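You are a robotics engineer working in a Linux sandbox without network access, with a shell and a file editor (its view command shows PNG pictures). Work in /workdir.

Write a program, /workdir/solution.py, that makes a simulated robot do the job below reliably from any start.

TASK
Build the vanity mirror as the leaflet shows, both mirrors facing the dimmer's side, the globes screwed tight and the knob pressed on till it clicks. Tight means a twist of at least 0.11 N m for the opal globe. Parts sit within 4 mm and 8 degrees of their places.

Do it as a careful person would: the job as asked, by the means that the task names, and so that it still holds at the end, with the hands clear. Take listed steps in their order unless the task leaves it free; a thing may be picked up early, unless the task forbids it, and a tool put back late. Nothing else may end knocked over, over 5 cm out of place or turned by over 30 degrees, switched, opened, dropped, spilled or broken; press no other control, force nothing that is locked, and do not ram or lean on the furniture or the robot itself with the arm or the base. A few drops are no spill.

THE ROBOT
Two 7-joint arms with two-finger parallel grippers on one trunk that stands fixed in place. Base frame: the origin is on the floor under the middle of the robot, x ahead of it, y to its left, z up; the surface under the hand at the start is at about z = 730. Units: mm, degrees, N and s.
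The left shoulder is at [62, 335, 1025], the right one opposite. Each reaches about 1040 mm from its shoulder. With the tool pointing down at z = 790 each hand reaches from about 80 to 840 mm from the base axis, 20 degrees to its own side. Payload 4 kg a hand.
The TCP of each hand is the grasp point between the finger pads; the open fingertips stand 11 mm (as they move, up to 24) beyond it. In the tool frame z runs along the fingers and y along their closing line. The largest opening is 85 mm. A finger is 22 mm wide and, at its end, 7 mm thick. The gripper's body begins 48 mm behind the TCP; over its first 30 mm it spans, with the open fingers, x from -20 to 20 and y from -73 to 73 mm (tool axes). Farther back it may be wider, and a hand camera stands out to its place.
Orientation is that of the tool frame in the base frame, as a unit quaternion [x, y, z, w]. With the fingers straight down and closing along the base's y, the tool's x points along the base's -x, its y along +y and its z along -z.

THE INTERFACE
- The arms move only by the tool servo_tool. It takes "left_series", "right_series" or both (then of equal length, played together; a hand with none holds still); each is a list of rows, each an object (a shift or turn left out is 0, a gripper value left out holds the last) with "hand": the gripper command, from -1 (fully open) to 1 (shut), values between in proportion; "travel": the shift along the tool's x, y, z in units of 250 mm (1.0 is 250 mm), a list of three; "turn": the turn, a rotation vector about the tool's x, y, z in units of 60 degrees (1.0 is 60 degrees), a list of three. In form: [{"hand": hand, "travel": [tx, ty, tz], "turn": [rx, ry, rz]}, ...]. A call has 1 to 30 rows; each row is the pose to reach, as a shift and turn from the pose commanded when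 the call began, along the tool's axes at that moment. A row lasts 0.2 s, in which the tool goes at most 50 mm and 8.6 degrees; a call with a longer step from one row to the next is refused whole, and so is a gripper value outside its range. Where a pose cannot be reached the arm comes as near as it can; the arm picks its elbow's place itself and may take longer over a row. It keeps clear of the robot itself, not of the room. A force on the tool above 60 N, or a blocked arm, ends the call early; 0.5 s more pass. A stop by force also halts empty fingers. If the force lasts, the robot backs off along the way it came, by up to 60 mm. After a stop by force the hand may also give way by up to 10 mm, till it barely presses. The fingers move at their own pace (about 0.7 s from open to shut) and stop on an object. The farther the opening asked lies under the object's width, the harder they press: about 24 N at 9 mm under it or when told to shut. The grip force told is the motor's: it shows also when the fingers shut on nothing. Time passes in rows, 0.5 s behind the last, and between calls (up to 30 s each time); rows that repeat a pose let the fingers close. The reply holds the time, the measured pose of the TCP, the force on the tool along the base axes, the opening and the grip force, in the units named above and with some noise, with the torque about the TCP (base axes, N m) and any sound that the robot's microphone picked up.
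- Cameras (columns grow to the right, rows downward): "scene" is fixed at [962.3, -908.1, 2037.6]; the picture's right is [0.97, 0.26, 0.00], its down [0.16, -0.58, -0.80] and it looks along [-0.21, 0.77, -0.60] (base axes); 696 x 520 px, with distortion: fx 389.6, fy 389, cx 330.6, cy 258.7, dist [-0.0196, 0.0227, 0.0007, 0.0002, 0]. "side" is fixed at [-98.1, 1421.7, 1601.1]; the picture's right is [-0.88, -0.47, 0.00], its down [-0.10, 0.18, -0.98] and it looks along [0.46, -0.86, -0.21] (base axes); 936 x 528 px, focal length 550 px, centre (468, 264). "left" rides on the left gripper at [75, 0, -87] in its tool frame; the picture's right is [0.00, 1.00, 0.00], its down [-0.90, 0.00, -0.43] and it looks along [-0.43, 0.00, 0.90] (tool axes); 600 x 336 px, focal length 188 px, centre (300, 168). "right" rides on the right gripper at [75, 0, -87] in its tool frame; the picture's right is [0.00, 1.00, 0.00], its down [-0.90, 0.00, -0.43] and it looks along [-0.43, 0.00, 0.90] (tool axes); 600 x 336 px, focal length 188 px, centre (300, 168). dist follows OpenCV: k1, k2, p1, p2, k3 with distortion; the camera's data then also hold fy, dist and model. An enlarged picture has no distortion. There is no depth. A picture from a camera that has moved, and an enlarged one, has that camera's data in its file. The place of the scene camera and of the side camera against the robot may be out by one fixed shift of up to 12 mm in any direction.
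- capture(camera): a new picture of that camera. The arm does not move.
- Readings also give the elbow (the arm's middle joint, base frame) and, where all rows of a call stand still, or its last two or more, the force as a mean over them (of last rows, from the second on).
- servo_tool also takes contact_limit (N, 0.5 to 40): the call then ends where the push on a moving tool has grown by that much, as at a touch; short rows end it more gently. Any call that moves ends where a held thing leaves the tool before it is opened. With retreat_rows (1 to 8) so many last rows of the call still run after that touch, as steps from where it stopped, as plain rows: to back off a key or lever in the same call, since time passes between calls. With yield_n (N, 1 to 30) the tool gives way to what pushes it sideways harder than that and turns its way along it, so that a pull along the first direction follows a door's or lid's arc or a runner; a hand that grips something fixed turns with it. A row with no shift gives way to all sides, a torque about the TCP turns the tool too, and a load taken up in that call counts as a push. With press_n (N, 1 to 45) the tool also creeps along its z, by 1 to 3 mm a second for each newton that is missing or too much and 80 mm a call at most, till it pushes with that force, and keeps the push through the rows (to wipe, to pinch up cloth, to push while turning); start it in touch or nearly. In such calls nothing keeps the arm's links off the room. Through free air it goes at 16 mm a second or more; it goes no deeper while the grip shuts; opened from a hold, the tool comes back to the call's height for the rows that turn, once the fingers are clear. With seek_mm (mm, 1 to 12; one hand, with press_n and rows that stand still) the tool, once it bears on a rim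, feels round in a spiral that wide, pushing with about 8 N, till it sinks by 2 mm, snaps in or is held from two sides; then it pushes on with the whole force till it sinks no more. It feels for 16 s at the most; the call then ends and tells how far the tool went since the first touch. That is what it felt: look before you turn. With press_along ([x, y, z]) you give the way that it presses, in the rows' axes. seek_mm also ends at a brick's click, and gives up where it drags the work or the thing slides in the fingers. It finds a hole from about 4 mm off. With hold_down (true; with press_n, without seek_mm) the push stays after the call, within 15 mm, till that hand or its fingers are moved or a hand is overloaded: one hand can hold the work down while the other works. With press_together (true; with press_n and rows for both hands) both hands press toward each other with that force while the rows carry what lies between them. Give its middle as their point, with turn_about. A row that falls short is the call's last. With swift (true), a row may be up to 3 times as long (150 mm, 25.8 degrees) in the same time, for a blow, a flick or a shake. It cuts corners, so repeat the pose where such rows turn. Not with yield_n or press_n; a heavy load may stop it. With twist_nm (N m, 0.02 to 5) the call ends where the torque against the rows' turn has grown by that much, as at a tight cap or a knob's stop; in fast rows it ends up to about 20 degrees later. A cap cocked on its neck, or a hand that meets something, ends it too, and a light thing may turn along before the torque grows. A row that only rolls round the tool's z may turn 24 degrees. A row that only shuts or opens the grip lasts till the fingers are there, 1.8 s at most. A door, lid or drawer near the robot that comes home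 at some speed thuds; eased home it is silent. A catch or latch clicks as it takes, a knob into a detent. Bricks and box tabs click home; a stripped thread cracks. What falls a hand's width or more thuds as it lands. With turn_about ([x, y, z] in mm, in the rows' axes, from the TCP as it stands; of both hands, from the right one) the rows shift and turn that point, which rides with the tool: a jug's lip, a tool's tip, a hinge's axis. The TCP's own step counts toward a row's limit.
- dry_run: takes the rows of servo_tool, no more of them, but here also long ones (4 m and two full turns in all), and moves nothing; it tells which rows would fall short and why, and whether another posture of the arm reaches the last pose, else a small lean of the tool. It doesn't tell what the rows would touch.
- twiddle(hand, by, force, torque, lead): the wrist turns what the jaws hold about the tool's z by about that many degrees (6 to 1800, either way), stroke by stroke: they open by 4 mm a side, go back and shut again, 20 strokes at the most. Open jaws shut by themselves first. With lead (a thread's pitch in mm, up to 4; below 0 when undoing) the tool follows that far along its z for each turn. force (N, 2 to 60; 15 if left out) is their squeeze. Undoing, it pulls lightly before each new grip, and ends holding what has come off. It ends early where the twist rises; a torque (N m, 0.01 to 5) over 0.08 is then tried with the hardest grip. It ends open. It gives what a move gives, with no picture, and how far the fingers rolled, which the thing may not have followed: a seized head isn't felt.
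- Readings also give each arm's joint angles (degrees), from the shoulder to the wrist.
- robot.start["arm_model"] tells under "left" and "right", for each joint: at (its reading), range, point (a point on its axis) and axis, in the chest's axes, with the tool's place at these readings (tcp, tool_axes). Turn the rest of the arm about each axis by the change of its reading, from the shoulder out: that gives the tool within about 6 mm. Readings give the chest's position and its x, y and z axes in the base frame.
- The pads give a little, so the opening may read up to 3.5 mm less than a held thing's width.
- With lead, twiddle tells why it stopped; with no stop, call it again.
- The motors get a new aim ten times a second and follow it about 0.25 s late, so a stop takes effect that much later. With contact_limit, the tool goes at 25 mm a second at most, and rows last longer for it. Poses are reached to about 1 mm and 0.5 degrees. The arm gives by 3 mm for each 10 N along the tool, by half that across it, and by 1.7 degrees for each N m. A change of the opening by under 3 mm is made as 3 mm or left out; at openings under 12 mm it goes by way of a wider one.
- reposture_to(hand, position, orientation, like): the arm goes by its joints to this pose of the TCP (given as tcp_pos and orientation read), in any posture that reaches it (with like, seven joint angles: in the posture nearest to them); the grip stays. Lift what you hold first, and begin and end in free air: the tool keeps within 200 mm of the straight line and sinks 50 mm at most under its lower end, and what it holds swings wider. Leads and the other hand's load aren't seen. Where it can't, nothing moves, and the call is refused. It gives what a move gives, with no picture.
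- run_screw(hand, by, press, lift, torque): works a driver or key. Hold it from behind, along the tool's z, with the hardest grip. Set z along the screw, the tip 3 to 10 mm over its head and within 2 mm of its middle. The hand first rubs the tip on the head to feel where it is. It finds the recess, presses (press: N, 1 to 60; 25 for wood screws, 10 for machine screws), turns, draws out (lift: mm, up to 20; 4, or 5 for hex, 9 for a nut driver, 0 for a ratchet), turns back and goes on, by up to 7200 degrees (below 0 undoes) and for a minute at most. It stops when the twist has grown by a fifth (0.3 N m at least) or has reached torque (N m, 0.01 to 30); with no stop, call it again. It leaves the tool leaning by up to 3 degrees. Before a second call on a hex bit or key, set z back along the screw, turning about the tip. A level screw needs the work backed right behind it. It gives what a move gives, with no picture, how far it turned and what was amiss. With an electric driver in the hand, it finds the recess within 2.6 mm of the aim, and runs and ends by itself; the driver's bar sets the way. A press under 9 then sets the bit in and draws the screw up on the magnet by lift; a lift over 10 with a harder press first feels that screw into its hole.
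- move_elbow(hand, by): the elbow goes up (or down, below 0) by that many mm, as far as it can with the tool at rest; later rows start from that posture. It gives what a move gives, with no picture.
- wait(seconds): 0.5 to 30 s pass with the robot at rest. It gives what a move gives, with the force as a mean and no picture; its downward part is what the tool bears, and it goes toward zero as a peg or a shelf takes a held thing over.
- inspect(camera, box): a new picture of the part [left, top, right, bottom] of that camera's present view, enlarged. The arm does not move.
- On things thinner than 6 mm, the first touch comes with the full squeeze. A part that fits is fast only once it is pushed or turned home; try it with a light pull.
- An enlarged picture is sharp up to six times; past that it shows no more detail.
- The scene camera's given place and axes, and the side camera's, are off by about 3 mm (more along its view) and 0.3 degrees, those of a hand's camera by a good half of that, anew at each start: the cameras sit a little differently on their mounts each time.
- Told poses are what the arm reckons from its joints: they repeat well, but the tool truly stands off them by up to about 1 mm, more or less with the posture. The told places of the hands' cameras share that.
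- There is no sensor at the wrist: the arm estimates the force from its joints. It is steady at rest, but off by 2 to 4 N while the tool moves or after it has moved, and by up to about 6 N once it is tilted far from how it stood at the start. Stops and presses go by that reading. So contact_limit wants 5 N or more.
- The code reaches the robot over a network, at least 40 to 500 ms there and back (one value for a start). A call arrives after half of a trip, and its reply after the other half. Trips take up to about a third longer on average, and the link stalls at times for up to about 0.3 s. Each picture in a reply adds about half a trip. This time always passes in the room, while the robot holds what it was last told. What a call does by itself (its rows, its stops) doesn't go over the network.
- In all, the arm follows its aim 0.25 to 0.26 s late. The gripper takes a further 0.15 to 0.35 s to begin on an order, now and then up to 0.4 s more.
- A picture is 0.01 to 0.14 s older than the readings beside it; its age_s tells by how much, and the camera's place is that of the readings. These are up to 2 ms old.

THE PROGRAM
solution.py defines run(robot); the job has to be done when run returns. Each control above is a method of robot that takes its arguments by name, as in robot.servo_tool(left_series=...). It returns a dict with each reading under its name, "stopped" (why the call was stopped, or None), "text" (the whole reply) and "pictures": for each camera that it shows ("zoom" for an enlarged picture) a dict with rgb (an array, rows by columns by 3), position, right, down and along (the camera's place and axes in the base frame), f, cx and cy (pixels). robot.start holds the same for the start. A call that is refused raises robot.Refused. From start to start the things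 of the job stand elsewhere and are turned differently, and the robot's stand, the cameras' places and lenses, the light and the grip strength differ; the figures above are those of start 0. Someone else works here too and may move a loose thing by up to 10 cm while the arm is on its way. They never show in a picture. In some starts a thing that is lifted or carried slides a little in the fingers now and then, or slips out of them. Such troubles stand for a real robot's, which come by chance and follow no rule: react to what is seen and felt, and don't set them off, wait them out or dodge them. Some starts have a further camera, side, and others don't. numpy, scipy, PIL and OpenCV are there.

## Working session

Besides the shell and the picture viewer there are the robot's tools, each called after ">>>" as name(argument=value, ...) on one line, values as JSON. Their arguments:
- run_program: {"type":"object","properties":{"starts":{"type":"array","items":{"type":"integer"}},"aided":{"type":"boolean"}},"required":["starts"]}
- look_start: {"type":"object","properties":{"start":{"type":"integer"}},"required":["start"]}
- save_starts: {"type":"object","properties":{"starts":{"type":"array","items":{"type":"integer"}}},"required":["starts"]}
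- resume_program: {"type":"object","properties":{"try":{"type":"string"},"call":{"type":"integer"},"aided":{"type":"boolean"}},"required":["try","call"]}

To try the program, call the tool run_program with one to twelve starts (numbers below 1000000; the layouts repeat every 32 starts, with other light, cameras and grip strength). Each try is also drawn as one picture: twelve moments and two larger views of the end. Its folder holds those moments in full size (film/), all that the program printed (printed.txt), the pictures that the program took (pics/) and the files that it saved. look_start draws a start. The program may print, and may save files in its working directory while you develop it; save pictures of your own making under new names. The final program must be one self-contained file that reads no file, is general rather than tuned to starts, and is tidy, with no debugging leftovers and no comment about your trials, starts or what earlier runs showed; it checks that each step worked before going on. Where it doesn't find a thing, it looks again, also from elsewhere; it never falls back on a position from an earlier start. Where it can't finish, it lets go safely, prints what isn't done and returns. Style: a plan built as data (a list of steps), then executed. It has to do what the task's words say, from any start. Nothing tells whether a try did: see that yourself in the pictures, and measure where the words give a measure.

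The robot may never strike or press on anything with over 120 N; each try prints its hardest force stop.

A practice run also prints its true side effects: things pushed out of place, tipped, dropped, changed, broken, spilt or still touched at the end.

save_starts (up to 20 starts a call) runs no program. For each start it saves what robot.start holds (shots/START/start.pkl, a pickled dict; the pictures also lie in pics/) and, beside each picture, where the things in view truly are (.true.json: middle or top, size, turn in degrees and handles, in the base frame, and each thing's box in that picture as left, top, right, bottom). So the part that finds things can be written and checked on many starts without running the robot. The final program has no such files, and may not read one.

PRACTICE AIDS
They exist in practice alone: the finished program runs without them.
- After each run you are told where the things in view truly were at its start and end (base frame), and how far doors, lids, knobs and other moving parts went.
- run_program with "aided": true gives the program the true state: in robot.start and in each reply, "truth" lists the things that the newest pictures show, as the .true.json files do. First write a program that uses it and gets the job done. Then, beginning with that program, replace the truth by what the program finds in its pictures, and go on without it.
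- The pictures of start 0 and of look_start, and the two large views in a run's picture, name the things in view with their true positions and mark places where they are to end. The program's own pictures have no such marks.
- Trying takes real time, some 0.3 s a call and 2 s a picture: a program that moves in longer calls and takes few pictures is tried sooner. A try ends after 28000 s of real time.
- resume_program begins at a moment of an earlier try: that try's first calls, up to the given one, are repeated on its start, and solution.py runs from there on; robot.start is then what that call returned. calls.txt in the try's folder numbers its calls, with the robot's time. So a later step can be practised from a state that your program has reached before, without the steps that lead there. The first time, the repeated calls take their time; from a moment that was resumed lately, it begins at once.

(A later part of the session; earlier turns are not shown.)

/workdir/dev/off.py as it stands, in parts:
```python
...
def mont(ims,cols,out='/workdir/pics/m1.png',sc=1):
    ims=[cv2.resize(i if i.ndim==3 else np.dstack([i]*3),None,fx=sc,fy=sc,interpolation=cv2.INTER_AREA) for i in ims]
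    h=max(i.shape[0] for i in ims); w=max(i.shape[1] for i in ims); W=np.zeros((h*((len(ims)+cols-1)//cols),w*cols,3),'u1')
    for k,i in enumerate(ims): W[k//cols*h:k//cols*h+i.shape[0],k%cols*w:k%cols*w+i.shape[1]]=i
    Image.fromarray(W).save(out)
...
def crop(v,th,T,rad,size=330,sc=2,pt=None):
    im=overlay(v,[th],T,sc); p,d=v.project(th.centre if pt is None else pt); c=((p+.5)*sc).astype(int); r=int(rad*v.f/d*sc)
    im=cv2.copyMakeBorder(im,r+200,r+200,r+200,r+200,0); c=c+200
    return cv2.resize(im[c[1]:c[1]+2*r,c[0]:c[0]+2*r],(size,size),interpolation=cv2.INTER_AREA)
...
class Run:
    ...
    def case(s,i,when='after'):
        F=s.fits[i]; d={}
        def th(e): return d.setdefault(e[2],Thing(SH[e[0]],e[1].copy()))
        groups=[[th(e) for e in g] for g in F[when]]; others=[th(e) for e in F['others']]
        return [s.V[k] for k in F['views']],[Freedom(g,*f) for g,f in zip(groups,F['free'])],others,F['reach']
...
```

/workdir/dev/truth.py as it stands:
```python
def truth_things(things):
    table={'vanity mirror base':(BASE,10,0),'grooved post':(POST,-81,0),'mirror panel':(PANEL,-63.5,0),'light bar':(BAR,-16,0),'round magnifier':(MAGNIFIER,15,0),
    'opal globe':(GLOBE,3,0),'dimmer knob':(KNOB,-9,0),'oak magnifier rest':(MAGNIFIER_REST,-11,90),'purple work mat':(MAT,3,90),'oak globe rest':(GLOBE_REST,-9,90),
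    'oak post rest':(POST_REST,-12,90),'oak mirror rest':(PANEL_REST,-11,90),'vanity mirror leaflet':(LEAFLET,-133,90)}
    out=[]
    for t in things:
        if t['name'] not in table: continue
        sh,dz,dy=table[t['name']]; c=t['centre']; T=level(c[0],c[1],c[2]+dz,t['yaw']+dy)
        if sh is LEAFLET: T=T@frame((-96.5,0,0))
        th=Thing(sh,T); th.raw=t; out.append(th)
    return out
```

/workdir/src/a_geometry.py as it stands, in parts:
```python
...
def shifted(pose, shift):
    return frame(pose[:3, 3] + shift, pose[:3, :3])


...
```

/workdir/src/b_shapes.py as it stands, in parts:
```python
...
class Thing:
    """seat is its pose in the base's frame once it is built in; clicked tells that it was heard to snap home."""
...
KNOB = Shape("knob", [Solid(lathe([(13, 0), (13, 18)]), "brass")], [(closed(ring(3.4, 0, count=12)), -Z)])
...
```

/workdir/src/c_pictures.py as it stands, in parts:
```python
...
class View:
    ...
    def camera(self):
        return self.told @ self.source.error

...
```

>>> run_program(starts=[8,11,12,13,14,15,32,37], aided=true)

```text
start 8: the program ran to its end; ended at 2154 s after 1585 calls; force stops 0; side effects: none; picture: runs/022_start8/film.png
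truly, at the start (base frame, mm): vanity mirror base middle [428.0, 103.0, 756.0], turned -174.0 degrees; grooved post middle [358.0, 355.0, 822.0], turned -89.0 degrees; grooved post middle [359.0, 285.0, 822.0], turned -179.0 degrees; mirror panel middle [513.0, 372.0, 804.0], turned -89.0 degrees; light bar middle [571.0, -197.0, 752.0], turned -89.0 degrees; round magnifier middle [676.0, -220.0, 737.0], turned -72.0 degrees; opal globe middle [360.0, -87.0, 750.0], turned -152.0 degrees; opal globe middle [354.0, -18.0, 750.0], turned 54.0 degrees; opal globe middle [587.0, -27.0, 750.0], turned 4.0 degrees; opal globe middle [432.0, -325.0, 750.0], turned 95.0 degrees; dimmer knob middle [424.0, -135.0, 745.0], turned -69.0 degrees; oak globe rest middle [476.0, -198.0, 745.0], turned -89.0 degrees; oak magnifier rest middle [367.0, -230.0, 747.0], turned -89.0 degrees; oak mirror rest middle [513.0, 372.0, 747.0], turned -89.0 degrees; purple work mat middle [447.0, 91.0, 733.0], turned -89.0 degrees; oak post rest middle [358.0, 320.0, 748.0], turned -89.0 degrees
truly, at the end (base frame, mm): vanity mirror base middle [428.0, 103.0, 756.0], turned -174.0 degrees; grooved post middle [331.0, 71.0, 825.0], turned 6.0 degrees; grooved post middle [529.0, 92.0, 825.0], turned -174.0 degrees; mirror panel middle [429.0, 82.0, 829.0], turned -174.0 degrees; light bar middle [430.0, 82.0, 910.0], turned 6.0 degrees; round magnifier middle [479.0, 139.0, 791.0], turned -173.0 degrees; opal globe middle [534.0, 94.0, 941.0], turned -106.0 degrees; opal globe middle [465.0, 86.0, 941.0], turned -122.0 degrees; opal globe middle [395.0, 78.0, 941.0], turned -55.0 degrees; opal globe middle [326.0, 70.0, 941.0], turned -91.0 degrees; dimmer knob middle [370.0, 127.0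, 775.0], turned -49.0 degrees
set the knob on its shaft: the knob did not go in
set the knob on its shaft: the knob did not go in
set the knob on its shaft: the knob did not go in
set the knob on its shaft: the knob did not go in
The vanity mirror is built.
real 2027 cpu 301 views 841

start 11: the program did not end by itself; ended at 262 s after 132 calls; force stops 0; side effects: none; picture: runs/022_start11/film.png
truly, at the start (base frame, mm): vanity mirror base middle [471.0, 85.0, 756.0], turned 82.0 degrees; grooved post middle [463.0, 334.0, 822.0], turned -91.0 degrees; grooved post middle [462.0, 264.0, 822.0], turned 179.0 degrees; mirror panel middle [619.0, 345.0, 804.0], turned -91.0 degrees; light bar middle [655.0, -226.0, 752.0], turned -91.0 degrees; round magnifier middle [371.0, -217.0, 777.0], turned -116.0 degrees; opal globe middle [725.0, -255.0, 744.0], turned -164.0 degrees; opal globe middle [385.0, -301.0, 750.0], turned 48.0 degrees; opal globe middle [689.0, -46.0, 750.0], turned 6.0 degrees; opal globe middle [512.0, -246.0, 750.0], turned 98.0 degrees; dimmer knob middle [369.0, -133.0, 745.0], turned 31.0 degrees; oak globe rest middle [560.0, -223.0, 745.0], turned -91.0 degrees; oak magnifier rest middle [449.0, -251.0, 747.0], turned -91.0 degrees; oak post rest middle [463.0, 299.0, 748.0], turned -91.0 degrees; purple work mat middle [542.0, 67.0, 733.0], turned -91.0 degrees; oak mirror rest middle [619.0, 345.0, 747.0], turned -91.0 degrees
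truly, at the end (base frame, mm): vanity mirror base middle [471.0, 85.0, 756.0], turned 82.0 degrees; grooved post middle [463.0, 334.0, 822.0], turned -91.0 degrees; grooved post middle [341.0, 263.0, 741.0], turned 0.0 degrees; mirror panel middle [619.0, 345.0, 804.0], turned -91.0 degrees; light bar middle [655.0, -226.0, 752.0], turned -91.0 degrees; round magnifier middle [371.0, -217.0, 777.0], turned -116.0 degrees; opal globe middle [725.0, -255.0, 744.0], turned -164.0 degrees; opal globe middle [386.0, -302.0, 750.0], turned 28.0 degrees; opal globe middle [689.0, -48.0, 750.0], turned -14.0 degrees; opal globe middle [514.0, -246.0, 750.0], turned 78.0 degrees; dimmer knob middle [369.0, -133.0, 745.0], turned 31.0 degrees; oak post rest middle [462.0, 299.0, 748.0], turned -91.0 degrees; oak mirror rest middle [619.0, 345.0, 747.0], turned -91.0 degrees; purple work mat middle [542.0, 67.0, 733.0], turned -91.0 degrees
stand the first post in the base: the left hand did not get through: stopped in row 5 (left hand): the held thing left the tool; the commanded pose is now the measured one

start 12: the program ran to its end; ended at 336 s after 219 calls; force stops 0; side effects: none; picture: runs/022_start12/film.png
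truly, at the start (base frame, mm): vanity mirror base middle [296.0, 47.0, 756.0], turned -92.0 degrees; grooved post middle [352.0, 355.0, 822.0], turned -90.0 degrees; grooved post middle [351.0, 285.0, 822.0], turned 180.0 degrees; mirror panel middle [507.0, 369.0, 804.0], turned -90.0 degrees; light bar middle [562.0, -282.0, 752.0], turned 94.0 degrees; round magnifier middle [529.0, -46.0, 777.0], turned 7.0 degrees; opal globe middle [336.0, -139.0, 750.0], turned 167.0 degrees; opal globe middle [541.0, -427.0, 744.0], turned 98.0 degrees; opal globe middle [466.0, -26.0, 750.0], turned 64.0 degrees; opal globe middle [670.0, -204.0, 744.0], turned 4.0 degrees; dimmer knob middle [303.0, -319.0, 745.0], turned -153.0 degrees; oak globe rest middle [459.0, -201.0, 745.0], turned -90.0 degrees; purple work mat middle [435.0, 89.0, 733.0], turned -90.0 degrees; oak magnifier rest middle [349.0, -230.0, 747.0], turned -90.0 degrees; vanity mirror leaflet middle [733.0, 99.0, 863.0], turned -91.0 degrees; oak post rest middle [351.0, 320.0, 748.0], turned -90.0 degrees
truly, at the end (base frame, mm): vanity mirror base middle [296.0, 47.0, 756.0], turned -92.0 degrees; grooved post middle [321.0, 146.0, 825.0], turned -92.0 degrees; grooved post middle [315.0, -54.0, 825.0], turned 88.0 degrees; mirror panel middle [413.0, 193.0, 755.0], turned -93.0 degrees; light bar middle [562.0, -282.0, 752.0], turned 94.0 degrees; round magnifier middle [529.0, -46.0, 777.0], turned 7.0 degrees; opal globe middle [336.0, -139.0, 750.0], turned 167.0 degrees; opal globe middle [541.0, -427.0, 744.0], turned 98.0 degrees; opal globe middle [466.0, -26.0, 750.0], turned 64.0 degrees; opal globe middle [670.0, -204.0, 744.0], turned 4.0 degrees; dimmer knob middle [303.0, -319.0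, 745.0], turned -153.0 degrees
slide the mirror panel between the posts: the left hand did not get through: stopped in row 11 (left hand): the held thing left the tool; the commanded pose is now the measured one
slide the mirror panel between the posts: no grasp takes the mirror panel to its place
slide the mirror panel between the posts: no grasp takes the mirror panel to its place
slide the mirror panel between the posts: no grasp takes the mirror panel to its place
slide the mirror panel between the posts: no grasp takes the mirror panel to its place
Stopped: could not slide the mirror panel between the posts. Not done: slide the mirror panel between the posts; lay the light bar on the posts; set globe 1 in its socket; screw globe 1 tight; set globe 2 in its socket; screw globe 2 tight; set globe 3 in its socket; screw globe 3 tight; set globe 4 in its socket; screw globe 4 tight; stand the magnifier in the base; set the knob on its shaft; press the knob on till it clicks; look the work over; take the hands away
real 363 cpu 43 views 94

start 13: the program ran to its end; ended at 1001 s after 453 calls; force stops 0; side effects: none; picture: runs/022_start13/film.png
truly, at the start (base frame, mm): vanity mirror base middle [474.0, 150.0, 756.0], turned 15.0 degrees; grooved post middle [366.0, 448.0, 822.0], turned -91.0 degrees; grooved post middle [365.0, 378.0, 822.0], turned 179.0 degrees; mirror panel middle [521.0, 461.0, 804.0], turned -91.0 degrees; light bar middle [621.0, -201.0, 752.0], turned 30.0 degrees; round magnifier middle [312.0, -82.0, 777.0], turned -121.0 degrees; opal globe middle [412.0, -233.0, 750.0], turned -17.0 degrees; opal globe middle [287.0, 95.0, 750.0], turned 145.0 degrees; opal globe middle [372.0, -86.0, 750.0], turned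 27.0 degrees; opal globe middle [300.0, -172.0, 750.0], turned 51.0 degrees; dimmer knob middle [325.0, 27.0, 745.0], turned -18.0 degrees; purple work mat middle [447.0, 182.0, 733.0], turned -91.0 degrees; vanity mirror leaflet middle [736.0, 180.0, 863.0], turned -90.0 degrees; oak globe rest middle [469.0, -108.0, 745.0], turned -91.0 degrees; oak magnifier rest middle [358.0, -137.0, 747.0], turned -91.0 degrees; oak post rest middle [365.0, 413.0, 748.0], turned -91.0 degrees
truly, at the end (base frame, mm): vanity mirror base middle [474.0, 151.0, 756.0], turned 15.0 degrees; grooved post middle [565.0, 198.0, 825.0], turned -165.0 degrees; grooved post middle [372.0, 146.0, 825.0], turned 15.0 degrees; mirror panel middle [469.0, 172.0, 829.0], turned 15.0 degrees; light bar middle [469.0, 172.0, 910.0], turned -165.0 degrees; round magnifier middle [562.0, -149.0, 743.0], turned 1.0 degrees; opal globe middle [368.0, 145.0, 941.0], turned 55.0 degrees; opal globe middle [435.0, 163.0, 941.0], turned 134.0 degrees; opal globe middle [372.0, -86.0, 750.0], turned 27.0 degrees; opal globe middle [503.0, 181.0, 941.0], turned 77.0 degrees; dimmer knob middle [409.0, -21.0, 745.0], turned -5.0 degrees; oak post rest middle [365.0, 413.0, 748.0], turned -91.0 degrees; oak mirror rest middle [521.0, 461.0, 747.0], turned -91.0 degrees
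set globe 4 in its socket: the magnifier has slid too far in the fingers
set globe 4 in its socket: the magnifier cannot be put there as it sits in the fingers
set globe 4 in its socket: the magnifier cannot be put there as it sits in the fingers
set globe 4 in its socket: the magnifier cannot be put there as it sits in the fingers
set globe 4 in its socket: the magnifier cannot be put there as it sits in the fingers
Stopped: could not set globe 4 in its socket. Not done: set globe 4 in its socket; screw globe 4 tight; stand the magnifier in the base; set the knob on its shaft; press the knob on till it clicks; look the work over; take the hands away
real 879 cpu 91 views 187

start 14: the program ran to its end; ended at 1454 s after 701 calls; force stops 0; side effects: none; picture: runs/022_start14/film.png
truly, at the start (base frame, mm): vanity mirror base middle [472.0, 120.0, 756.0], turned 173.0 degrees; grooved post middle [405.0, 332.0, 822.0], turned -90.0 degrees; grooved post middle [405.0, 262.0, 822.0], turned 180.0 degrees; mirror panel middle [561.0, 346.0, 804.0], turned -90.0 degrees; light bar middle [608.0, -332.0, 752.0], turned 98.0 degrees; round magnifier middle [450.0, -228.0, 777.0], turned 143.0 degrees; opal globe middle [394.0, -333.0, 750.0], turned -118.0 degrees; opal globe middle [497.0, -45.0, 750.0], turned -63.0 degrees; opal globe middle [375.0, -89.0, 750.0], turned -171.0 degrees; opal globe middle [419.0, -427.0, 744.0], turned -146.0 degrees; dimmer knob middle [359.0, -160.0, 745.0], turned -148.0 degrees; purple work mat middle [489.0, 66.0, 733.0], turned -90.0 degrees; vanity mirror leaflet middle [792.0, 53.0, 863.0], turned -92.0 degrees; oak magnifier rest middle [401.0, -253.0, 747.0], turned -90.0 degrees; oak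 globe rest middle [511.0, -224.0, 745.0], turned -90.0 degrees; oak post rest middle [405.0, 297.0, 748.0], turned -90.0 degrees
truly, at the end (base frame, mm): vanity mirror base middle [472.0, 121.0, 756.0], turned 173.0 degrees; grooved post middle [569.0, 87.0, 825.0], turned 173.0 degrees; grooved post middle [370.0, 111.0, 825.0], turned -7.0 degrees; mirror panel middle [469.0, 99.0, 829.0], turned 173.0 degrees; light bar middle [469.0, 99.0, 910.0], turned 173.0 degrees; round magnifier middle [530.0, 144.0, 791.0], turned 173.0 degrees; opal globe middle [434.0, 103.0, 941.0], turned -157.0 degrees; opal globe middle [573.0, 87.0, 941.0], turned -106.0 degrees; opal globe middle [504.0, 95.0, 941.0], turned -158.0 degrees; opal globe middle [365.0, 111.0, 941.0], turned 100.0 degrees; dimmer knob middle [421.0, 157.0, 775.0], turned 94.0 degrees
The vanity mirror is built.
real 1169 cpu 129 views 322

start 15: the program ran to its end; ended at 1226 s after 630 calls; force stops 0; side effects: none; picture: runs/022_start15/film.png
truly, at the start (base frame, mm): vanity mirror base middle [501.0, 48.0, 756.0], turned -16.0 degrees; grooved post middle [445.0, 367.0, 822.0], turned -89.0 degrees; grooved post middle [447.0, 297.0, 822.0], turned -179.0 degrees; mirror panel middle [600.0, 386.0, 804.0], turned -89.0 degrees; light bar middle [663.0, -183.0, 752.0], turned -89.0 degrees; round magnifier middle [404.0, -73.0, 777.0], turned 14.0 degrees; opal globe middle [769.0, -143.0, 744.0], turned -95.0 degrees; opal globe middle [609.0, -264.0, 756.0], turned 41.0 degrees; opal globe middle [516.0, -338.0, 750.0], turned -122.0 degrees; opal globe middle [346.0, -141.0, 744.0], turned -76.0 degrees; dimmer knob middle [452.0, -138.0, 745.0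], turned 151.0 degrees; purple work mat middle [536.0, 104.0, 733.0], turned -89.0 degrees; oak magnifier rest middle [458.0, -218.0, 747.0], turned -89.0 degrees; oak post rest middle [446.0, 332.0, 748.0], turned -89.0 degrees; oak globe rest middle [568.0, -185.0, 745.0], turned -89.0 degrees; oak mirror rest middle [600.0, 386.0, 747.0], turned -89.0 degrees
truly, at the end (base frame, mm): vanity mirror base middle [502.0, 48.0, 756.0], turned -16.0 degrees; grooved post middle [412.0, 97.0, 825.0], turned -16.0 degrees; grooved post middle [604.0, 41.0, 825.0], turned 164.0 degrees; mirror panel middle [507.0, 69.0, 829.0], turned -16.0 degrees; light bar middle [507.0, 69.0, 910.0], turned 164.0 degrees; round magnifier middle [440.0, 35.0, 791.0], turned -17.0 degrees; opal globe middle [541.0, 60.0, 941.0], turned -100.0 degrees; opal globe middle [608.0, 41.0, 941.0], turned 50.0 degrees; opal globe middle [406.0, 98.0, 941.0], turned -103.0 degrees; opal globe middle [474.0, 79.0, 941.0], turned 48.0 degrees; dimmer knob middle [546.0, 4.0, 775.0], turned -17.0 degrees
The vanity mirror is built.
real 1103 cpu 124 views 278

start 32: the program ran to its end; ended at 1450 s after 589 calls; force stops 0; side effects: none; picture: runs/022_start32/film.png
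truly, at the start (base frame, mm): vanity mirror base middle [510.0, 30.0, 756.0], turned 5.0 degrees; grooved post middle [411.0, 336.0, 822.0], turned -91.0 degrees; grooved post middle [410.0, 266.0, 822.0], turned 179.0 degrees; mirror panel middle [566.0, 349.0, 804.0], turned -91.0 degrees; light bar middle [684.0, -278.0, 751.0], turned 54.0 degrees; round magnifier middle [338.0, -305.0, 777.0], turned 100.0 degrees; opal globe middle [444.0, -284.0, 750.0], turned -165.0 degrees; opal globe middle [346.0, -89.0, 750.0], turned -143.0 degrees; opal globe middle [332.0, -172.0, 750.0], turned 169.0 degrees; opal globe middle [412.0, -360.0, 750.0], turned -67.0 degrees; dimmer knob middle [441.0, -105.0, 745.0], turned 76.0 degrees; purple work mat middle [492.0, 70.0, 733.0], turned -91.0 degrees; oak post rest middle [410.0, 301.0, 748.0], turned -91.0 degrees; oak mirror rest middle [566.0, 349.0, 747.0], turned -91.0 degrees; oak globe rest middle [513.0, -220.0, 745.0], turned -91.0 degrees; vanity mirror leaflet middle [790.0, 69.0, 863.0], turned -89.0 degrees
truly, at the end (base frame, mm): vanity mirror base middle [511.0, 30.0, 756.0], turned 5.0 degrees; grooved post middle [409.0, 43.0, 825.0], turned 5.0 degrees; grooved post middle [609.0, 61.0, 825.0], turned -174.0 degrees; mirror panel middle [510.0, 52.0, 829.0], turned 5.0 degrees; light bar middle [509.0, 52.0, 910.0], turned 5.0 degrees; round magnifier middle [458.0, -4.0, 791.0], turned 5.0 degrees; opal globe middle [544.0, 55.0, 941.0], turned 46.0 degrees; opal globe middle [474.0, 49.0, 941.0], turned 70.0 degrees; opal globe middle [404.0, 42.0, 941.0], turned -124.0 degrees; opal globe middle [613.0, 62.0, 941.0], turned -76.0 degrees; dimmer knob middle [568.0, 5.0, 775.0], turned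 149.0 degrees
set the knob on its shaft: the right hand did not get through: stopped in row 6 (right hand): the held thing left the tool; the commanded pose is now the measured one
The vanity mirror is built.
real 1190 cpu 132 views 240

start 37: the program ran to its end; ended at 1361 s after 643 calls; force stops 0; side effects: none; picture: runs/022_start37/film.png
truly, at the start (base frame, mm): vanity mirror base middle [621.0, 181.0, 756.0], turned -21.0 degrees; grooved post middle [510.0, 395.0, 822.0], turned -90.0 degrees; grooved post middle [510.0, 325.0, 822.0], turned 180.0 degrees; mirror panel middle [665.0, 410.0, 804.0], turned -90.0 degrees; light bar middle [757.0, -210.0, 752.0], turned -57.0 degrees; round magnifier middle [414.0, 0.0, 771.0], turned -22.0 degrees; opal globe middle [724.0, 20.0, 750.0], turned -110.0 degrees; opal globe middle [481.0, 39.0, 750.0], turned 80.0 degrees; opal globe middle [440.0, -47.0, 750.0], turned 102.0 degrees; opal globe middle [527.0, -122.0, 750.0], turned -87.0 degrees; dimmer knob middle [719.0, -47.0, 745.0], turned 36.0 degrees; oak magnifier rest middle [510.0, -190.0, 747.0], turned -90.0 degrees; oak globe rest middle [620.0, -160.0, 745.0], turned -90.0 degrees; oak post rest middle [510.0, 360.0, 748.0], turned -90.0 degrees; purple work mat middle [595.0, 130.0, 733.0], turned -90.0 degrees; oak mirror rest middle [665.0, 410.0, 747.0], turned -90.0 degrees
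truly, at the end (base frame, mm): vanity mirror base middle [621.0, 181.0, 756.0], turned -21.0 degrees; grooved post middle [723.0, 166.0, 825.0], turned 159.0 degrees; grooved post middle [535.0, 237.0, 825.0], turned -21.0 degrees; mirror panel middle [629.0, 202.0, 829.0], turned -21.0 degrees; light bar middle [628.0, 201.0, 910.0], turned -21.0 degrees; round magnifier middle [559.0, 173.0, 791.0], turned -21.0 degrees; opal globe middle [726.0, 164.0, 941.0], turned -102.0 degrees; opal globe middle [661.0, 189.0, 941.0], turned -86.0 degrees; opal globe middle [596.0, 214.0, 941.0], turned -86.0 degrees; opal globe middle [530.0, 239.0, 941.0], turned -175.0 degrees; dimmer knob middle [662.0, 133.0, 775.0], turned 180.0 degrees
The vanity mirror is built.
real 1086 cpu 102 views 242
```

```bash
cd /workdir; ls -la runs/022_start11; cat runs/022_start11/printed.txt | tail -5 | cut -c1-300; tail -12 runs/022_start11/debug.txt | cut -c1-250; tail -4 runs/022_start11/calls.txt | cut -c1-200;  cat /tmp/s0.txt /tmp/s1.txt | grep -v "^[0-9]* ok" | cut -c1-200; cat /tmp/s?.txt | wc -l
```

```text
total 1700
drwxr-xr-x  4 agent agent    4096 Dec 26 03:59 .
drwxr-xr-x 63 agent agent    4096 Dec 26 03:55 ..
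-rw-r--r--  1 agent agent    2744 Jan  1  1970 calls.txt
-rw-r--r--  1 agent agent   20282 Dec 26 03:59 debug.txt
drwxr-xr-x  2 agent agent    4096 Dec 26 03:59 film
-rw-r--r--  1 agent agent 1572460 Jan  1  1970 film.png
-rw-r--r--  1 agent agent   10449 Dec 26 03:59 joints.txt
drwxr-xr-x  2 agent agent    4096 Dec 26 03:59 pics
-rw-r--r--  1 agent agent     172 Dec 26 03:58 printed.txt
-rw-r--r--  1 agent agent  110398 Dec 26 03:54 solution.py
stand the first post in the base: the left hand did not get through: stopped in row 5 (left hand): the held thing left the tool; the commanded pose is now the measured one
244     best#410+4 v35+2 post s667 e0.60 m0.45 q0.53 270.7,261.7,772.2 y91.6 t90.1 mv 4.8/3.6 T 10.7,0.9,31.0 y0 t98
244     best#414+4 v35+2 post s667 e0.60 m0.46 q0.53 270.8,261.7,772.3 y91.6 t90.1 mv 166.2/179.1 T 10.8,0.9,31.1 y0 t98
244     best#418+4 v35+2 post s662 e0.62 m0.27 q0.52 451.7,267.0,774.9 y-88.3 t91.8 mv 161.8/179.7 T 29.8,1.5,31.3 y0 t98
244     best#422+4 v35+2 post s720 e0.54 m0.43 q0.46 472.0,265.1,773.9 y-89.5 t90.5 mv 164.1/178.5 T 50.0,1.4,32.2 y0 t98
244     best#426+4 v35+2 post s431 e0.44 m0.28 q0.35 410.0,265.4,765.6 y90.9 t0.9 mv 3.0/90.9 T -53.8,-67.7,24.6 y-91 t0
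244     best#430+4 v35+2 post s680 e0.56 m0.31 q0.47 457.1,266.8,773.4 y-88.5 t91.1 mv 4.9/2.9 T 35.1,1.6,30.8 y0 t98
244     best#434+4 v35+2 post s720 e0.54 m0.43 q0.46 472.1,265.1,774.1 y-89.5 t90.6 mv 3.8/4.1 T 50.1,1.4,32.3 y0 t98
244     find ['post'] [('post', '270.8,261.7,772.3 y91.6 t90.1', np.float64(0.95), 'T 10.8,0.9,31.1 y0 t98')]
244 examine (call 124) post
244 close_views (call 124) post
253     best#438+12 v38+2 post s920 e0.39 m0.29 q0.29 268.2,255.4,780.3 y132.9 t94.8 mv 10.5/81.2 T 7.7,-2.0,32.5 y0 t98
253     best#450+8 v38+2 post s923 e0.57 m0.32 q0.47 271.5,260.2,740.0 y93.0 t90.0 mv 1.7/1.4 T 11.4,1.3,-1.0 y0 t98
129 258.6 s servo_tool
130 258.7 s inspect
131 261.8 s servo_tool
132 261.9 s inspect
113
```

View /workdir/runs/022_start12/film.png

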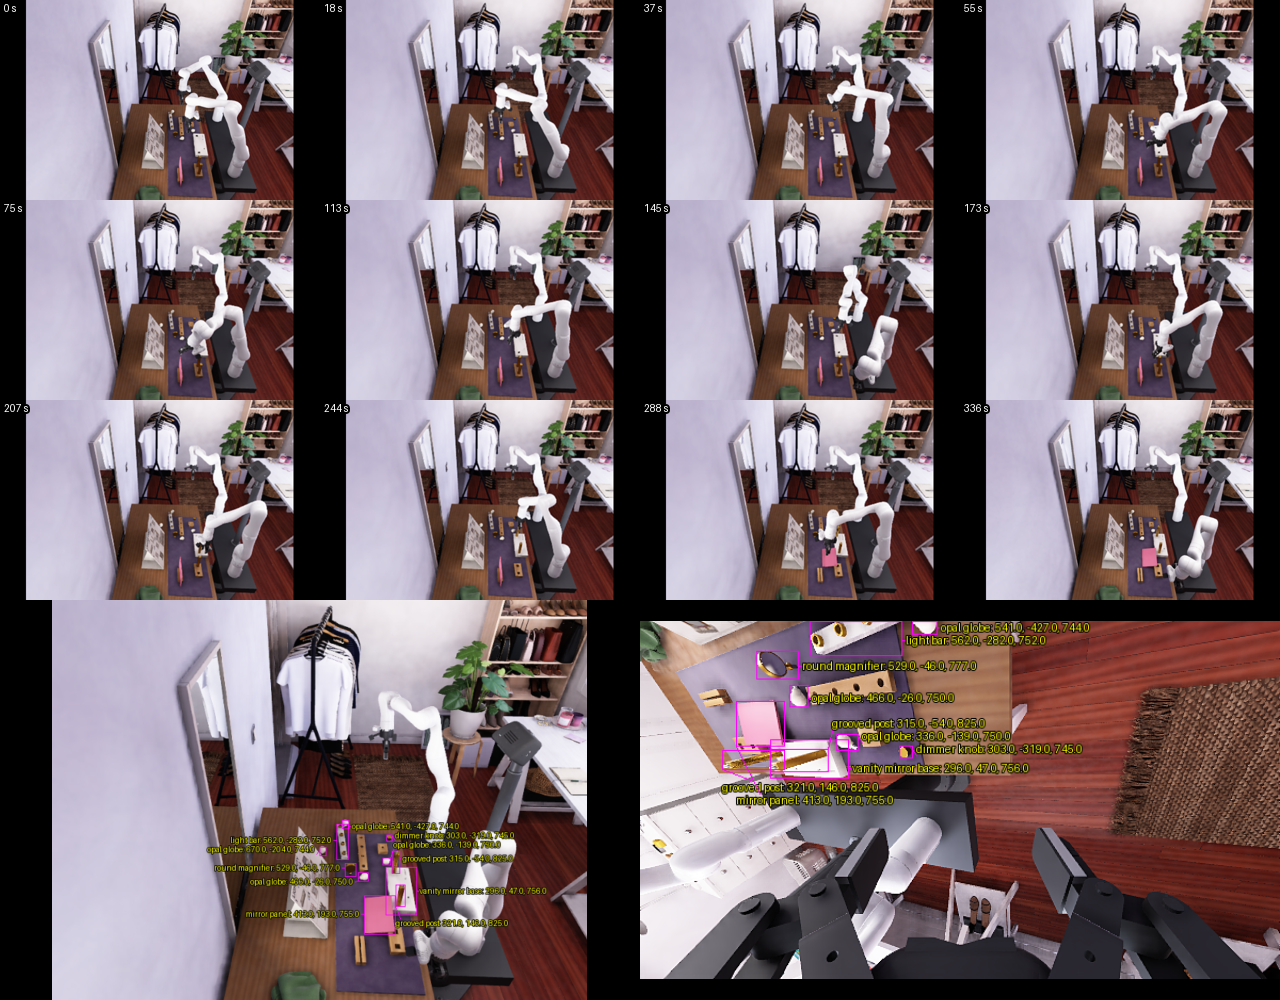

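```bash
cd /workdir; free -m; cat /sys/fs/cgroup/memory.max /sys/fs/cgroup/memory.peak /sys/fs/cgroup/memory.events 2>&1; dmesg 2>/dev/null | tail -3; ps aux --sort=-rss | head -4 | cut -c1-150; cat src/h_finding.py
```

```text
               total        used        free      shared  buff/cache   available
Mem:            3984         494        2911          13         817        3489
Swap:              0           0           0
cat: /sys/fs/cgroup/memory.max: No such file or directory
cat: /sys/fs/cgroup/memory.peak: No such file or directory
cat: /sys/fs/cgroup/memory.events: No such file or directory
USER       PID %CPU %MEM    VSZ   RSS TTY      STAT START   TIME COMMAND
root         1  0.4  0.3  66368 14232 ?        S<Ll 00:17   1:13 /process_api --firecracker-init --addr 0.0.0.0:2024 --max-ws-buffer-size 32768 --bloc

# ---------------------------------------------------------------- finding things

@dataclass
class Lie:
    """A way in which a thing can stand or lie.

    It has a turn from upright, a height of its origin, a yaw after which it looks the same, and maybe a rest that holds it.
    """
    turn: tuple
    height: float
    period: float
    rest: Shape = None

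    def pose(self, x, y, floor, yaw):
        return level(x, y, floor + self.height, yaw) @ frame(axes=rotation(self.turn))


UP = (0, 0, 0)
USUAL_LIES = {BASE: [Lie(UP, 30, 180)], LEAFLET: [Lie(UP, TABLE_Z - MAT_Z, 360)], BAR: [Lie(UP, 0, 180)],
              POST: [Lie(UP, 5, 90, POST_REST)], PANEL: [Lie(UP, 5, 180, PANEL_REST)],
              POST_REST: [Lie(UP, 0, 180)], GLOBE_REST: [Lie(UP, 0, 180)], MAGNIFIER_REST: [Lie(UP, 0, 180)],
              GLOBE: [Lie((0, 70.5, 0), 18, 360), Lie(UP, 41.5, 0, GLOBE_REST)],
              MAGNIFIER: [Lie(UP, 56, 180), Lie((92, 0, 0), 6.8, 360), Lie(UP, 62, 180, MAGNIFIER_REST)],
              KNOB: [Lie(UP, 0, 0)]}
OTHER_LIES = {BAR: [Lie((90, 0, 0), 17, 360)], POST: [Lie(UP, 0, 90), Lie((90, 0, 0), 10, 360)],
              PANEL: [Lie((90, 0, 0), 3, 180)], KNOB: [Lie((0, 90, 0), 13, 180)]}
LOOKALIKES = {BASE: (0, 180), PANEL: (0, 180), MAGNIFIER: (0, 180), POST: (0, 90, 180, 270)}
ALL_LIES = {shape: lies + OTHER_LIES.get(shape, []) for shape, lies in USUAL_LIES.items()}
SECOND_GUESSES = {GLOBE: (14, range(0, 360, 45)), MAGNIFIER: (24, (0, 22, -22, 180)), KNOB: (10, (0,))}
WORK_AREA = np.array([(120.0, -620.0), (900.0, 720.0)])


def lookalikes(shape, *poses):
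    """The poses, each followed by those in which the shape has the same outline."""
    turns = [level(0, 0, 0, yaw) for yaw in LOOKALIKES.get(shape, (0,))]
    turns += [frame(Z * 18, rotation(Y * 180))] * (shape is KNOB)
    return [pose @ turn for pose in poses for turn in turns]


class Chart:
    """Views laid over each other: how much each spot over the table looks like each material."""

    LOW, PITCH, SIZE = np.array([-40.0, -800.0, 733.0]), np.array([3.0, 3.0, 6.0]), (390, 560, 30)

    def __init__(self, views):
        self.views = views
        names = list(views[0].tones)
        sums = np.zeros((self.SIZE[2], *self.SIZE[:2], len(names) + 1), np.float32)
        for view in views:
            camera = view.camera
            lens = np.array([(view.f, 0, view.middle[0]), (0, view.f, view.middle[1]), (0, 0, 1)]) @ camera[:3, :3].T
            rows, columns = np.indices(view.rgb.shape[:2])
            steep = -unit(np.dstack([columns, rows, np.ones(rows.shape)]) @ inv(lens).T)[..., 2]
            weight = np.maximum(steep, 0) ** 8 * ~view.cover(view.screens, 3)
            layers = np.dstack([view.tones[name] * weight for name in names] + [weight]).astype(np.float32)
            layers = cv2.GaussianBlur(layers, (0, 0), 0.8 * view.f / norm(camera[2, 3] - MAT_Z))
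            for k in range(self.SIZE[2]):
                corner = self.LOW + k * self.PITCH * Z - camera[:3, 3]
                if corner[2] < -60:
                    sums[k] += cv2.warpPerspective(layers, lens @ np.column_stack([self.PITCH * Y, self.PITCH * X, corner]),
                                                   self.SIZE[1::-1], flags=cv2.INTER_LINEAR | cv2.WARP_INVERSE_MAP)
        self.tones = {name: sums[..., k] / (sums[..., -1] + 1e-4) for k, name in enumerate(names)}
        self.tones["unseen"] = 1e-4 / (sums[..., -1] + 1e-4)

    def mat(self):
        """The mat, laid where it covers the most purple."""
        purple, size = self.tones["purple"][0], np.ptp(MAT.box, axis=0)[:2] / self.PITCH[:2]
        places = []
        for yaw in range(-90, 90, 2):
            turn = cv2.getRotationMatrix2D(np.array(purple.shape[::-1]) / 2, yaw, 1.0)
            turn[:, 2] += 100
            share = cv2.blur(cv2.warpAffine(purple, turn, np.array(purple.shape[::-1]) + 200), size[::-1].astype(int))
            _, most, _, spot = cv2.minMaxLoc(share)
            places.append((most, -yaw, *(cv2.invertAffineTransform(turn) @ (*spot, 1))[::-1]))
        most, yaw, *spot = max(places)
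        if most < 0.25:
            raise Trouble("the mat was not found")
        return Thing(MAT, level(*(self.LOW[:2] + self.PITCH[:2] * spot), MAT_Z, yaw))

    @staticmethod
    def probes(shape, lie):
        """Points just inside the thing, by material, and upright pairs of points just outside it."""
        pose = lie.pose(0, 0, 0, 0)
        solids = [solid for solid in shape.solids if solid.tone]
        footprint = carried(pose, np.vstack([solid.corners for solid in solids]))[:, :2].astype(np.float32)
        margin = np.clip(0.17 * min(cv2.minAreaRect(footprint)[1]), 3.5, 9.0)
        inner = []
        for solid in solids:
            ends = solid.ends[solid.sharp] if solid.sharp.sum() > 5 else solid.ends
            lengths = np.cumsum(norm(ends[:, 1] - ends[:, 0], axis=1))
            marks = np.interp(np.linspace(0, lengths[-1], 60 if solid is solids[0] else 10, endpoint=False),
                              [0, *lengths], np.arange(len(ends) + 1))
            edge, share = marks.astype(int), (marks % 1)[:, None]
            offsets = ends[edge, 0] * (1 - share) + ends[edge, 1] * share - solid.centre
            half = np.abs(solid.corners - solid.centre).max(axis=0)
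            points = carried(pose, solid.centre + offsets * np.maximum(1 - min(margin, 5) / half, 0))
            inner += [(solid.tone, point) for point in points if point[2] < 170]
        outline = cv2.convexHull((footprint[:, None] + ring(margin + 1, 0, count=12)[:, :2]).reshape(-1, 2).astype(np.float32))[:, 0]
        outline = np.vstack([outline, outline[:1]])
        lengths = np.cumsum([0, *norm(np.diff(outline, axis=0), axis=1)])
        marks = np.linspace(0, lengths[-1], 24, endpoint=False)
        heights = carried(pose, solids[0].corners)[:, 2]
        outer = [[(np.interp(mark, lengths, outline[:, 0]), np.interp(mark, lengths, outline[:, 1]), z)
                  for z in (heights.min(), min(heights.max(), 170))] for mark in marks]
        return inner, np.array(outer), margin, norm(footprint, axis=1).max()

    def guesses(self, shape, lie, floor, area):
        """The likeliest places for a thing in an area (low and high corner), with their scores."""
        inner, outer, margin, radius = self.probes(LEAFLET_FOOT if shape is LEAFLET else shape, lie)
        stride = int(max(1, margin // 3))
        border = int((radius + margin) / self.PITCH[0]) + 3
        low, high = np.clip((np.array(area) - self.LOW[:2]) / self.PITCH[:2], border, np.array(self.SIZE[:2]) - border).astype(int)
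        if np.any(high <= low):
            return []

        def seen(tone, point):
            i, j, k = np.round((point + Z * (floor - self.LOW[2])) / self.PITCH).astype(int)
            return self.tones[tone][min(max(k, 0), self.SIZE[2] - 1), low[0] + i:high[0] + i:stride, low[1] + j:high[1] + j:stride]

        yaws = np.linspace(0, lie.period, int(lie.period / np.degrees(margin / radius)) + 1, endpoint=False)
        scores, tone = [], shape.solids[0].tone
        for turn in (rotation(Z * yaw) for yaw in yaws):
            scores.append(sum(seen(name, turn @ point) for name, point in inner) / len(inner)
                          - sum(np.minimum(seen(tone, turn @ a), seen(tone, turn @ b)) + seen("unseen", turn @ a)
                                for a, b in outer) / len(outer))
        best, score = np.argmax(scores, axis=0), np.max(scores, axis=0)
        peaks = np.argwhere((score > 0.2) & (score >= cv2.dilate(score, np.ones((7, 7)))))
        return [(score[i, j], lie.pose(*(self.LOW[:2] + (low + np.array([i, j]) * stride) * self.PITCH[:2]), floor, yaws[best[i, j]]))
                for i, j in peaks]

    def candidates(self, world, shape, lies, area, floor):
        """The best guesses that are still free, each fitted to the edges in the pictures and rated."""
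        guesses = [(score, pose) for lie in lies for score, pose in self.guesses(shape, lie, floor, area)
                   if not world.all(lie.rest) or world.has_under(lie.rest, pose[:3, 3])]
        guesses.sort(key=lambda guess: -guess[0])
        free = ((score, Thing(shape, pose)) for score, pose in guesses if not world.takes_up(Thing(shape, pose)))
        count, turns = SECOND_GUESSES.get(shape, (8, LOOKALIKES.get(shape, (0,))))
        for score, thing in itertools.islice(free, count):
            views = [view for view in self.views if view.holds(view.project(thing.centre * (1, 1, 0) + MAT_Z * Z)[0], -30)]
            views = sorted(views, key=lambda view: angle(view.camera[:3, 3] - thing.centre, Z))[:3]
            centre = thing.centre
            result = best_fit(views, thing, [motion(np.array([0, 0, 0, 0, 0, turn]), np.eye(3), centre) @ thing.pose for turn in turns],
                              lambda: standing([thing], 6, 2.5, 2.0 if shape in HANDLING else LEVEL), world.things, 7)
            yield result.merit + 0.3 * score - 0.03 * max(abs(thing.centre[2] - centre[2] + 3) - 6, 0), thing

    def find(self, world, shapes, lies, area=WORK_AREA, floor=MAT_Z):
        """Adds missing things of these shapes to the world, the best rated first, and returns them."""
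        rated = [entry for shape in shapes if world.missing(shape) for entry in self.candidates(world, shape, lies[shape], area, floor)]
        found = []
        for rating, thing in sorted(rated, key=lambda entry: -entry[0]):
            thing.rating = rating #DEV
            if rating > (0.6 if thing.shape is LEAFLET else 0.8) and world.missing(thing.shape) and not world.takes_up(thing):
                world.things.append(thing)
                found.append(thing)
        return found
```

```bash
cd /workdir; pkill -f dev/sim.py; f=runs/022_start8/debug.txt; n=$(grep -n "plan knob" $f | head -1 | cut -d: -f1); tail -n +$n $f | grep -v "base s\|^[0-9]* sight\|best#" | head -30 | cut -c1-200; grep "plan knob" $f
```

```text
1214   plan knob [ 423. -135.  744.] cost 11.0 cpu 15.7 left direct lean 20 tilt 25
1214 pick_up (call 543) knob 
1240     fit#992 v223+1 knob s124 e0.88 m0.50 q0.77 424.1,-135.2,735.2 y5.0 t5.2 mv 1.9/0.1 T 0.9,-0.4,-0.9 y-69 t0
1243     fit#993 v224+1 knob s122 e0.85 m0.50 q0.74 424.5,-135.3,735.2 y5.0 t5.2 mv 0.5/0.0 T 1.3,-0.5,-0.8 y-69 t0
1246 put_down (call 553) left 
1260     fit#999 v225+3 knob s242 e0.83 m0.50 q0.78 367.3,125.6,809.4 y-113.5 t2.8 mv 0.9/0.7 T -2.4,-3.0,-2.6 y178 t5
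1264     fit#1005 v228+3 knob s242 e0.88 m0.50 q0.85 368.5,125.3,783.8 y-113.5 t0.4 mv 0.2/0.1 T -1.5,-3.6,-3.2 y178 t2
1264 lower (call 564) left  
1267   call 566 servo_tool {'contact_limit': 6.0} stop: stopped in row 5 (left hand): the force on the tool changed by as much as w heard: None pos [369.3, 129.1, 808.8] F [0.3, -0.4, 2.7] w 25.9 {}
1267     fit#1011 v231+3 knob s242 e0.88 m0.50 q0.87 368.8,126.5,774.4 y-113.5 t0.2 mv 0.1/0.0 T -2.2,-3.5,-2.6 y178 t2
1270     fit#1017 v234+3 knob s242 e0.88 m0.50 q0.85 368.1,126.4,788.5 y-113.4 t0.2 mv 0.1/0.1 T -1.8,-3.5,-2.5 y178 t2
1274     fit#1023 v237+3 knob s242 e0.89 m0.50 q0.87 369.2,126.7,785.5 y-113.3 t0.2 mv 0.1/0.0 T -1.8,-3.3,-2.5 y178 t2
1274 lower (call 578) left  
1278   call 580 servo_tool {'contact_limit': 6.0} stop: stopped in row 6 (left hand): the force on the tool changed by as much as w heard: None pos [370.6, 129.6, 808.4] F [0.3, -1.2, 2.3] w 25.9 {}
1278     fit#1029 v240+3 knob s242 e0.88 m0.50 q0.87 370.2,127.4,774.3 y-113.7 t0.2 mv 0.2/0.2 T -1.8,-3.5,-2.7 y177 t2
1280     fit#1035 v243+3 knob s242 e0.89 m0.50 q0.86 369.3,127.3,789.0 y-113.8 t0.2 mv 0.2/0.1 T -1.7,-3.8,-2.0 y177 t2
1283     fit#1041 v246+3 knob s242 e0.89 m0.50 q0.86 369.4,127.2,784.7 y-113.7 t0.3 mv 0.1/0.0 T -1.6,-3.9,-2.3 y177 t2
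1283 lower (call 592) left  
1287   call 594 servo_tool {'contact_limit': 6.0} stop: stopped in row 5 (left hand): the force on the tool changed by as much as w heard: None pos [370.2, 128.5, 808.6] F [0.3, -0.1, 1.1] w 25.9 {}
1287     fit#1047 v249+3 knob s242 e0.89 m0.50 q0.88 370.0,125.7,774.5 y-113.1 t0.6 mv 0.1/0.1 T -2.0,-3.3,-2.5 y178 t2
1290     fit#1053 v252+3 knob s242 e0.88 m0.50 q0.86 370.2,126.0,788.6 y-113.2 t0.5 mv 0.1/0.0 T -1.9,-4.0,-2.4 y178 t2
1292     fit#1059 v255+3 knob s242 e0.90 m0.50 q0.87 368.6,126.9,785.3 y-113.5 t0.2 mv 0.1/0.0 T -2.3,-3.1,-2.7 y177 t2
1292 lower (call 606) left  
1296   call 608 servo_tool {'contact_limit': 6.0} stop: stopped in row 5 (left hand): the force on the tool changed by as much as w heard: None pos [369.1, 129.6, 808.3] F [-0.1, 0.4, 1.7] w 25.9 {}
1296     fit#1065 v258+3 knob s242 e0.88 m0.50 q0.87 368.3,127.2,774.3 y-113.5 t0.2 mv 0.1/0.1 T -1.7,-3.8,-2.7 y177 t2
1299     fit#1071 v261+3 knob s242 e0.90 m0.50 q0.86 368.4,127.9,788.3 y-114.0 t0.3 mv 0.2/0.1 T -1.6,-3.2,-2.7 y177 t2
1302     fit#1077 v264+3 knob s242 e0.90 m0.50 q0.87 369.2,126.6,785.6 y-113.4 t0.5 mv 0.1/0.1 T -1.8,-3.3,-2.4 y177 t2
1302 lower (call 620) left  
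1306   call 622 servo_tool {'contact_limit': 6.0} stop: stopped in row 6 (left hand): the force on the tool changed by as much as w heard: None pos [369.0, 128.4, 808.5] F [0.9, -1.0, 0.2] w 25.9 {}
1306     fit#1083 v267+3 knob s242 e0.88 m0.50 q0.87 368.5,126.1,774.4 y-113.4 t0.2 mv 0.1/0.1 T -1.5,-2.9,-2.6 y177 t2
1214   plan knob [ 423. -135.  744.] cost 11.0 cpu 15.7 left direct lean 20 tilt 25
1405   plan knob [416.   0. 745.] cost 10.6 cpu 21.0 right direct lean 17 tilt 17
1596   plan knob [420.   0. 742.] cost 14.2 cpu 10.9 left direct lean 27 tilt 25
1787   plan knob [417.   1. 743.] cost 13.7 cpu 4.5 left direct lean 27 tilt 25
1956   plan knob [417.   0. 743.] cost 16.6 cpu 8.0 right direct lean 26 tilt 25
```

```bash
cd /workdir; export PYTHONPATH=$PYTHONPATH:/workdir/dev; grep -n "^KNOB" -A2 src/b_shapes.py; cat > /tmp/a.py <<'E'
from off import *
R=Run('022_start8'); ims=[]
for i in (993,1005):
    V,F,O,reach=R.case(i); th=F[0].things[0]
    for v in V[:2]:
        t=[t for t in v.truth if 'knob' in t['name']]; print(v.source.name,np.round(v.camera[:3,3]-th.centre),v.f,t and t[0]['centre'],np.round(th.centre,1))
        ims.append(crop(v,th,O,24,400,3)); 
        if t and i>1000 or len(V)==1:
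            k=Thing(KNOB,shifted(th.pose,np.array(t[0]['centre'])-th.centre)); ims.append(crop(v,k,[o for o in O if o is not th],24,400,3,th.centre))
mont(ims,3)
E
python /tmp/a.py
```

```text
116:KNOB = Shape("knob", [Solid(lathe([(13, 0), (13, 18)]), "brass")], [(closed(ring(3.4, 0, count=12)), -Z)])
117-
118-MAT = Shape("mat", [Solid(block((-170, 170), (-450, 450), (-6, 0)), "purple")], spacing=100)
left [-99.  -2.  80.] 770.5 [424.0, -135.0, 745.0] [ 425.3 -135.5  744.2]
left [40. 96. 78.] 658.1 [370.0, 129.0, 795.0] [368.5 125.4 792.8]
right [  29. -779.  385.] 1128.2 [370.0, 129.0, 795.0] [368.5 125.4 792.8]
```

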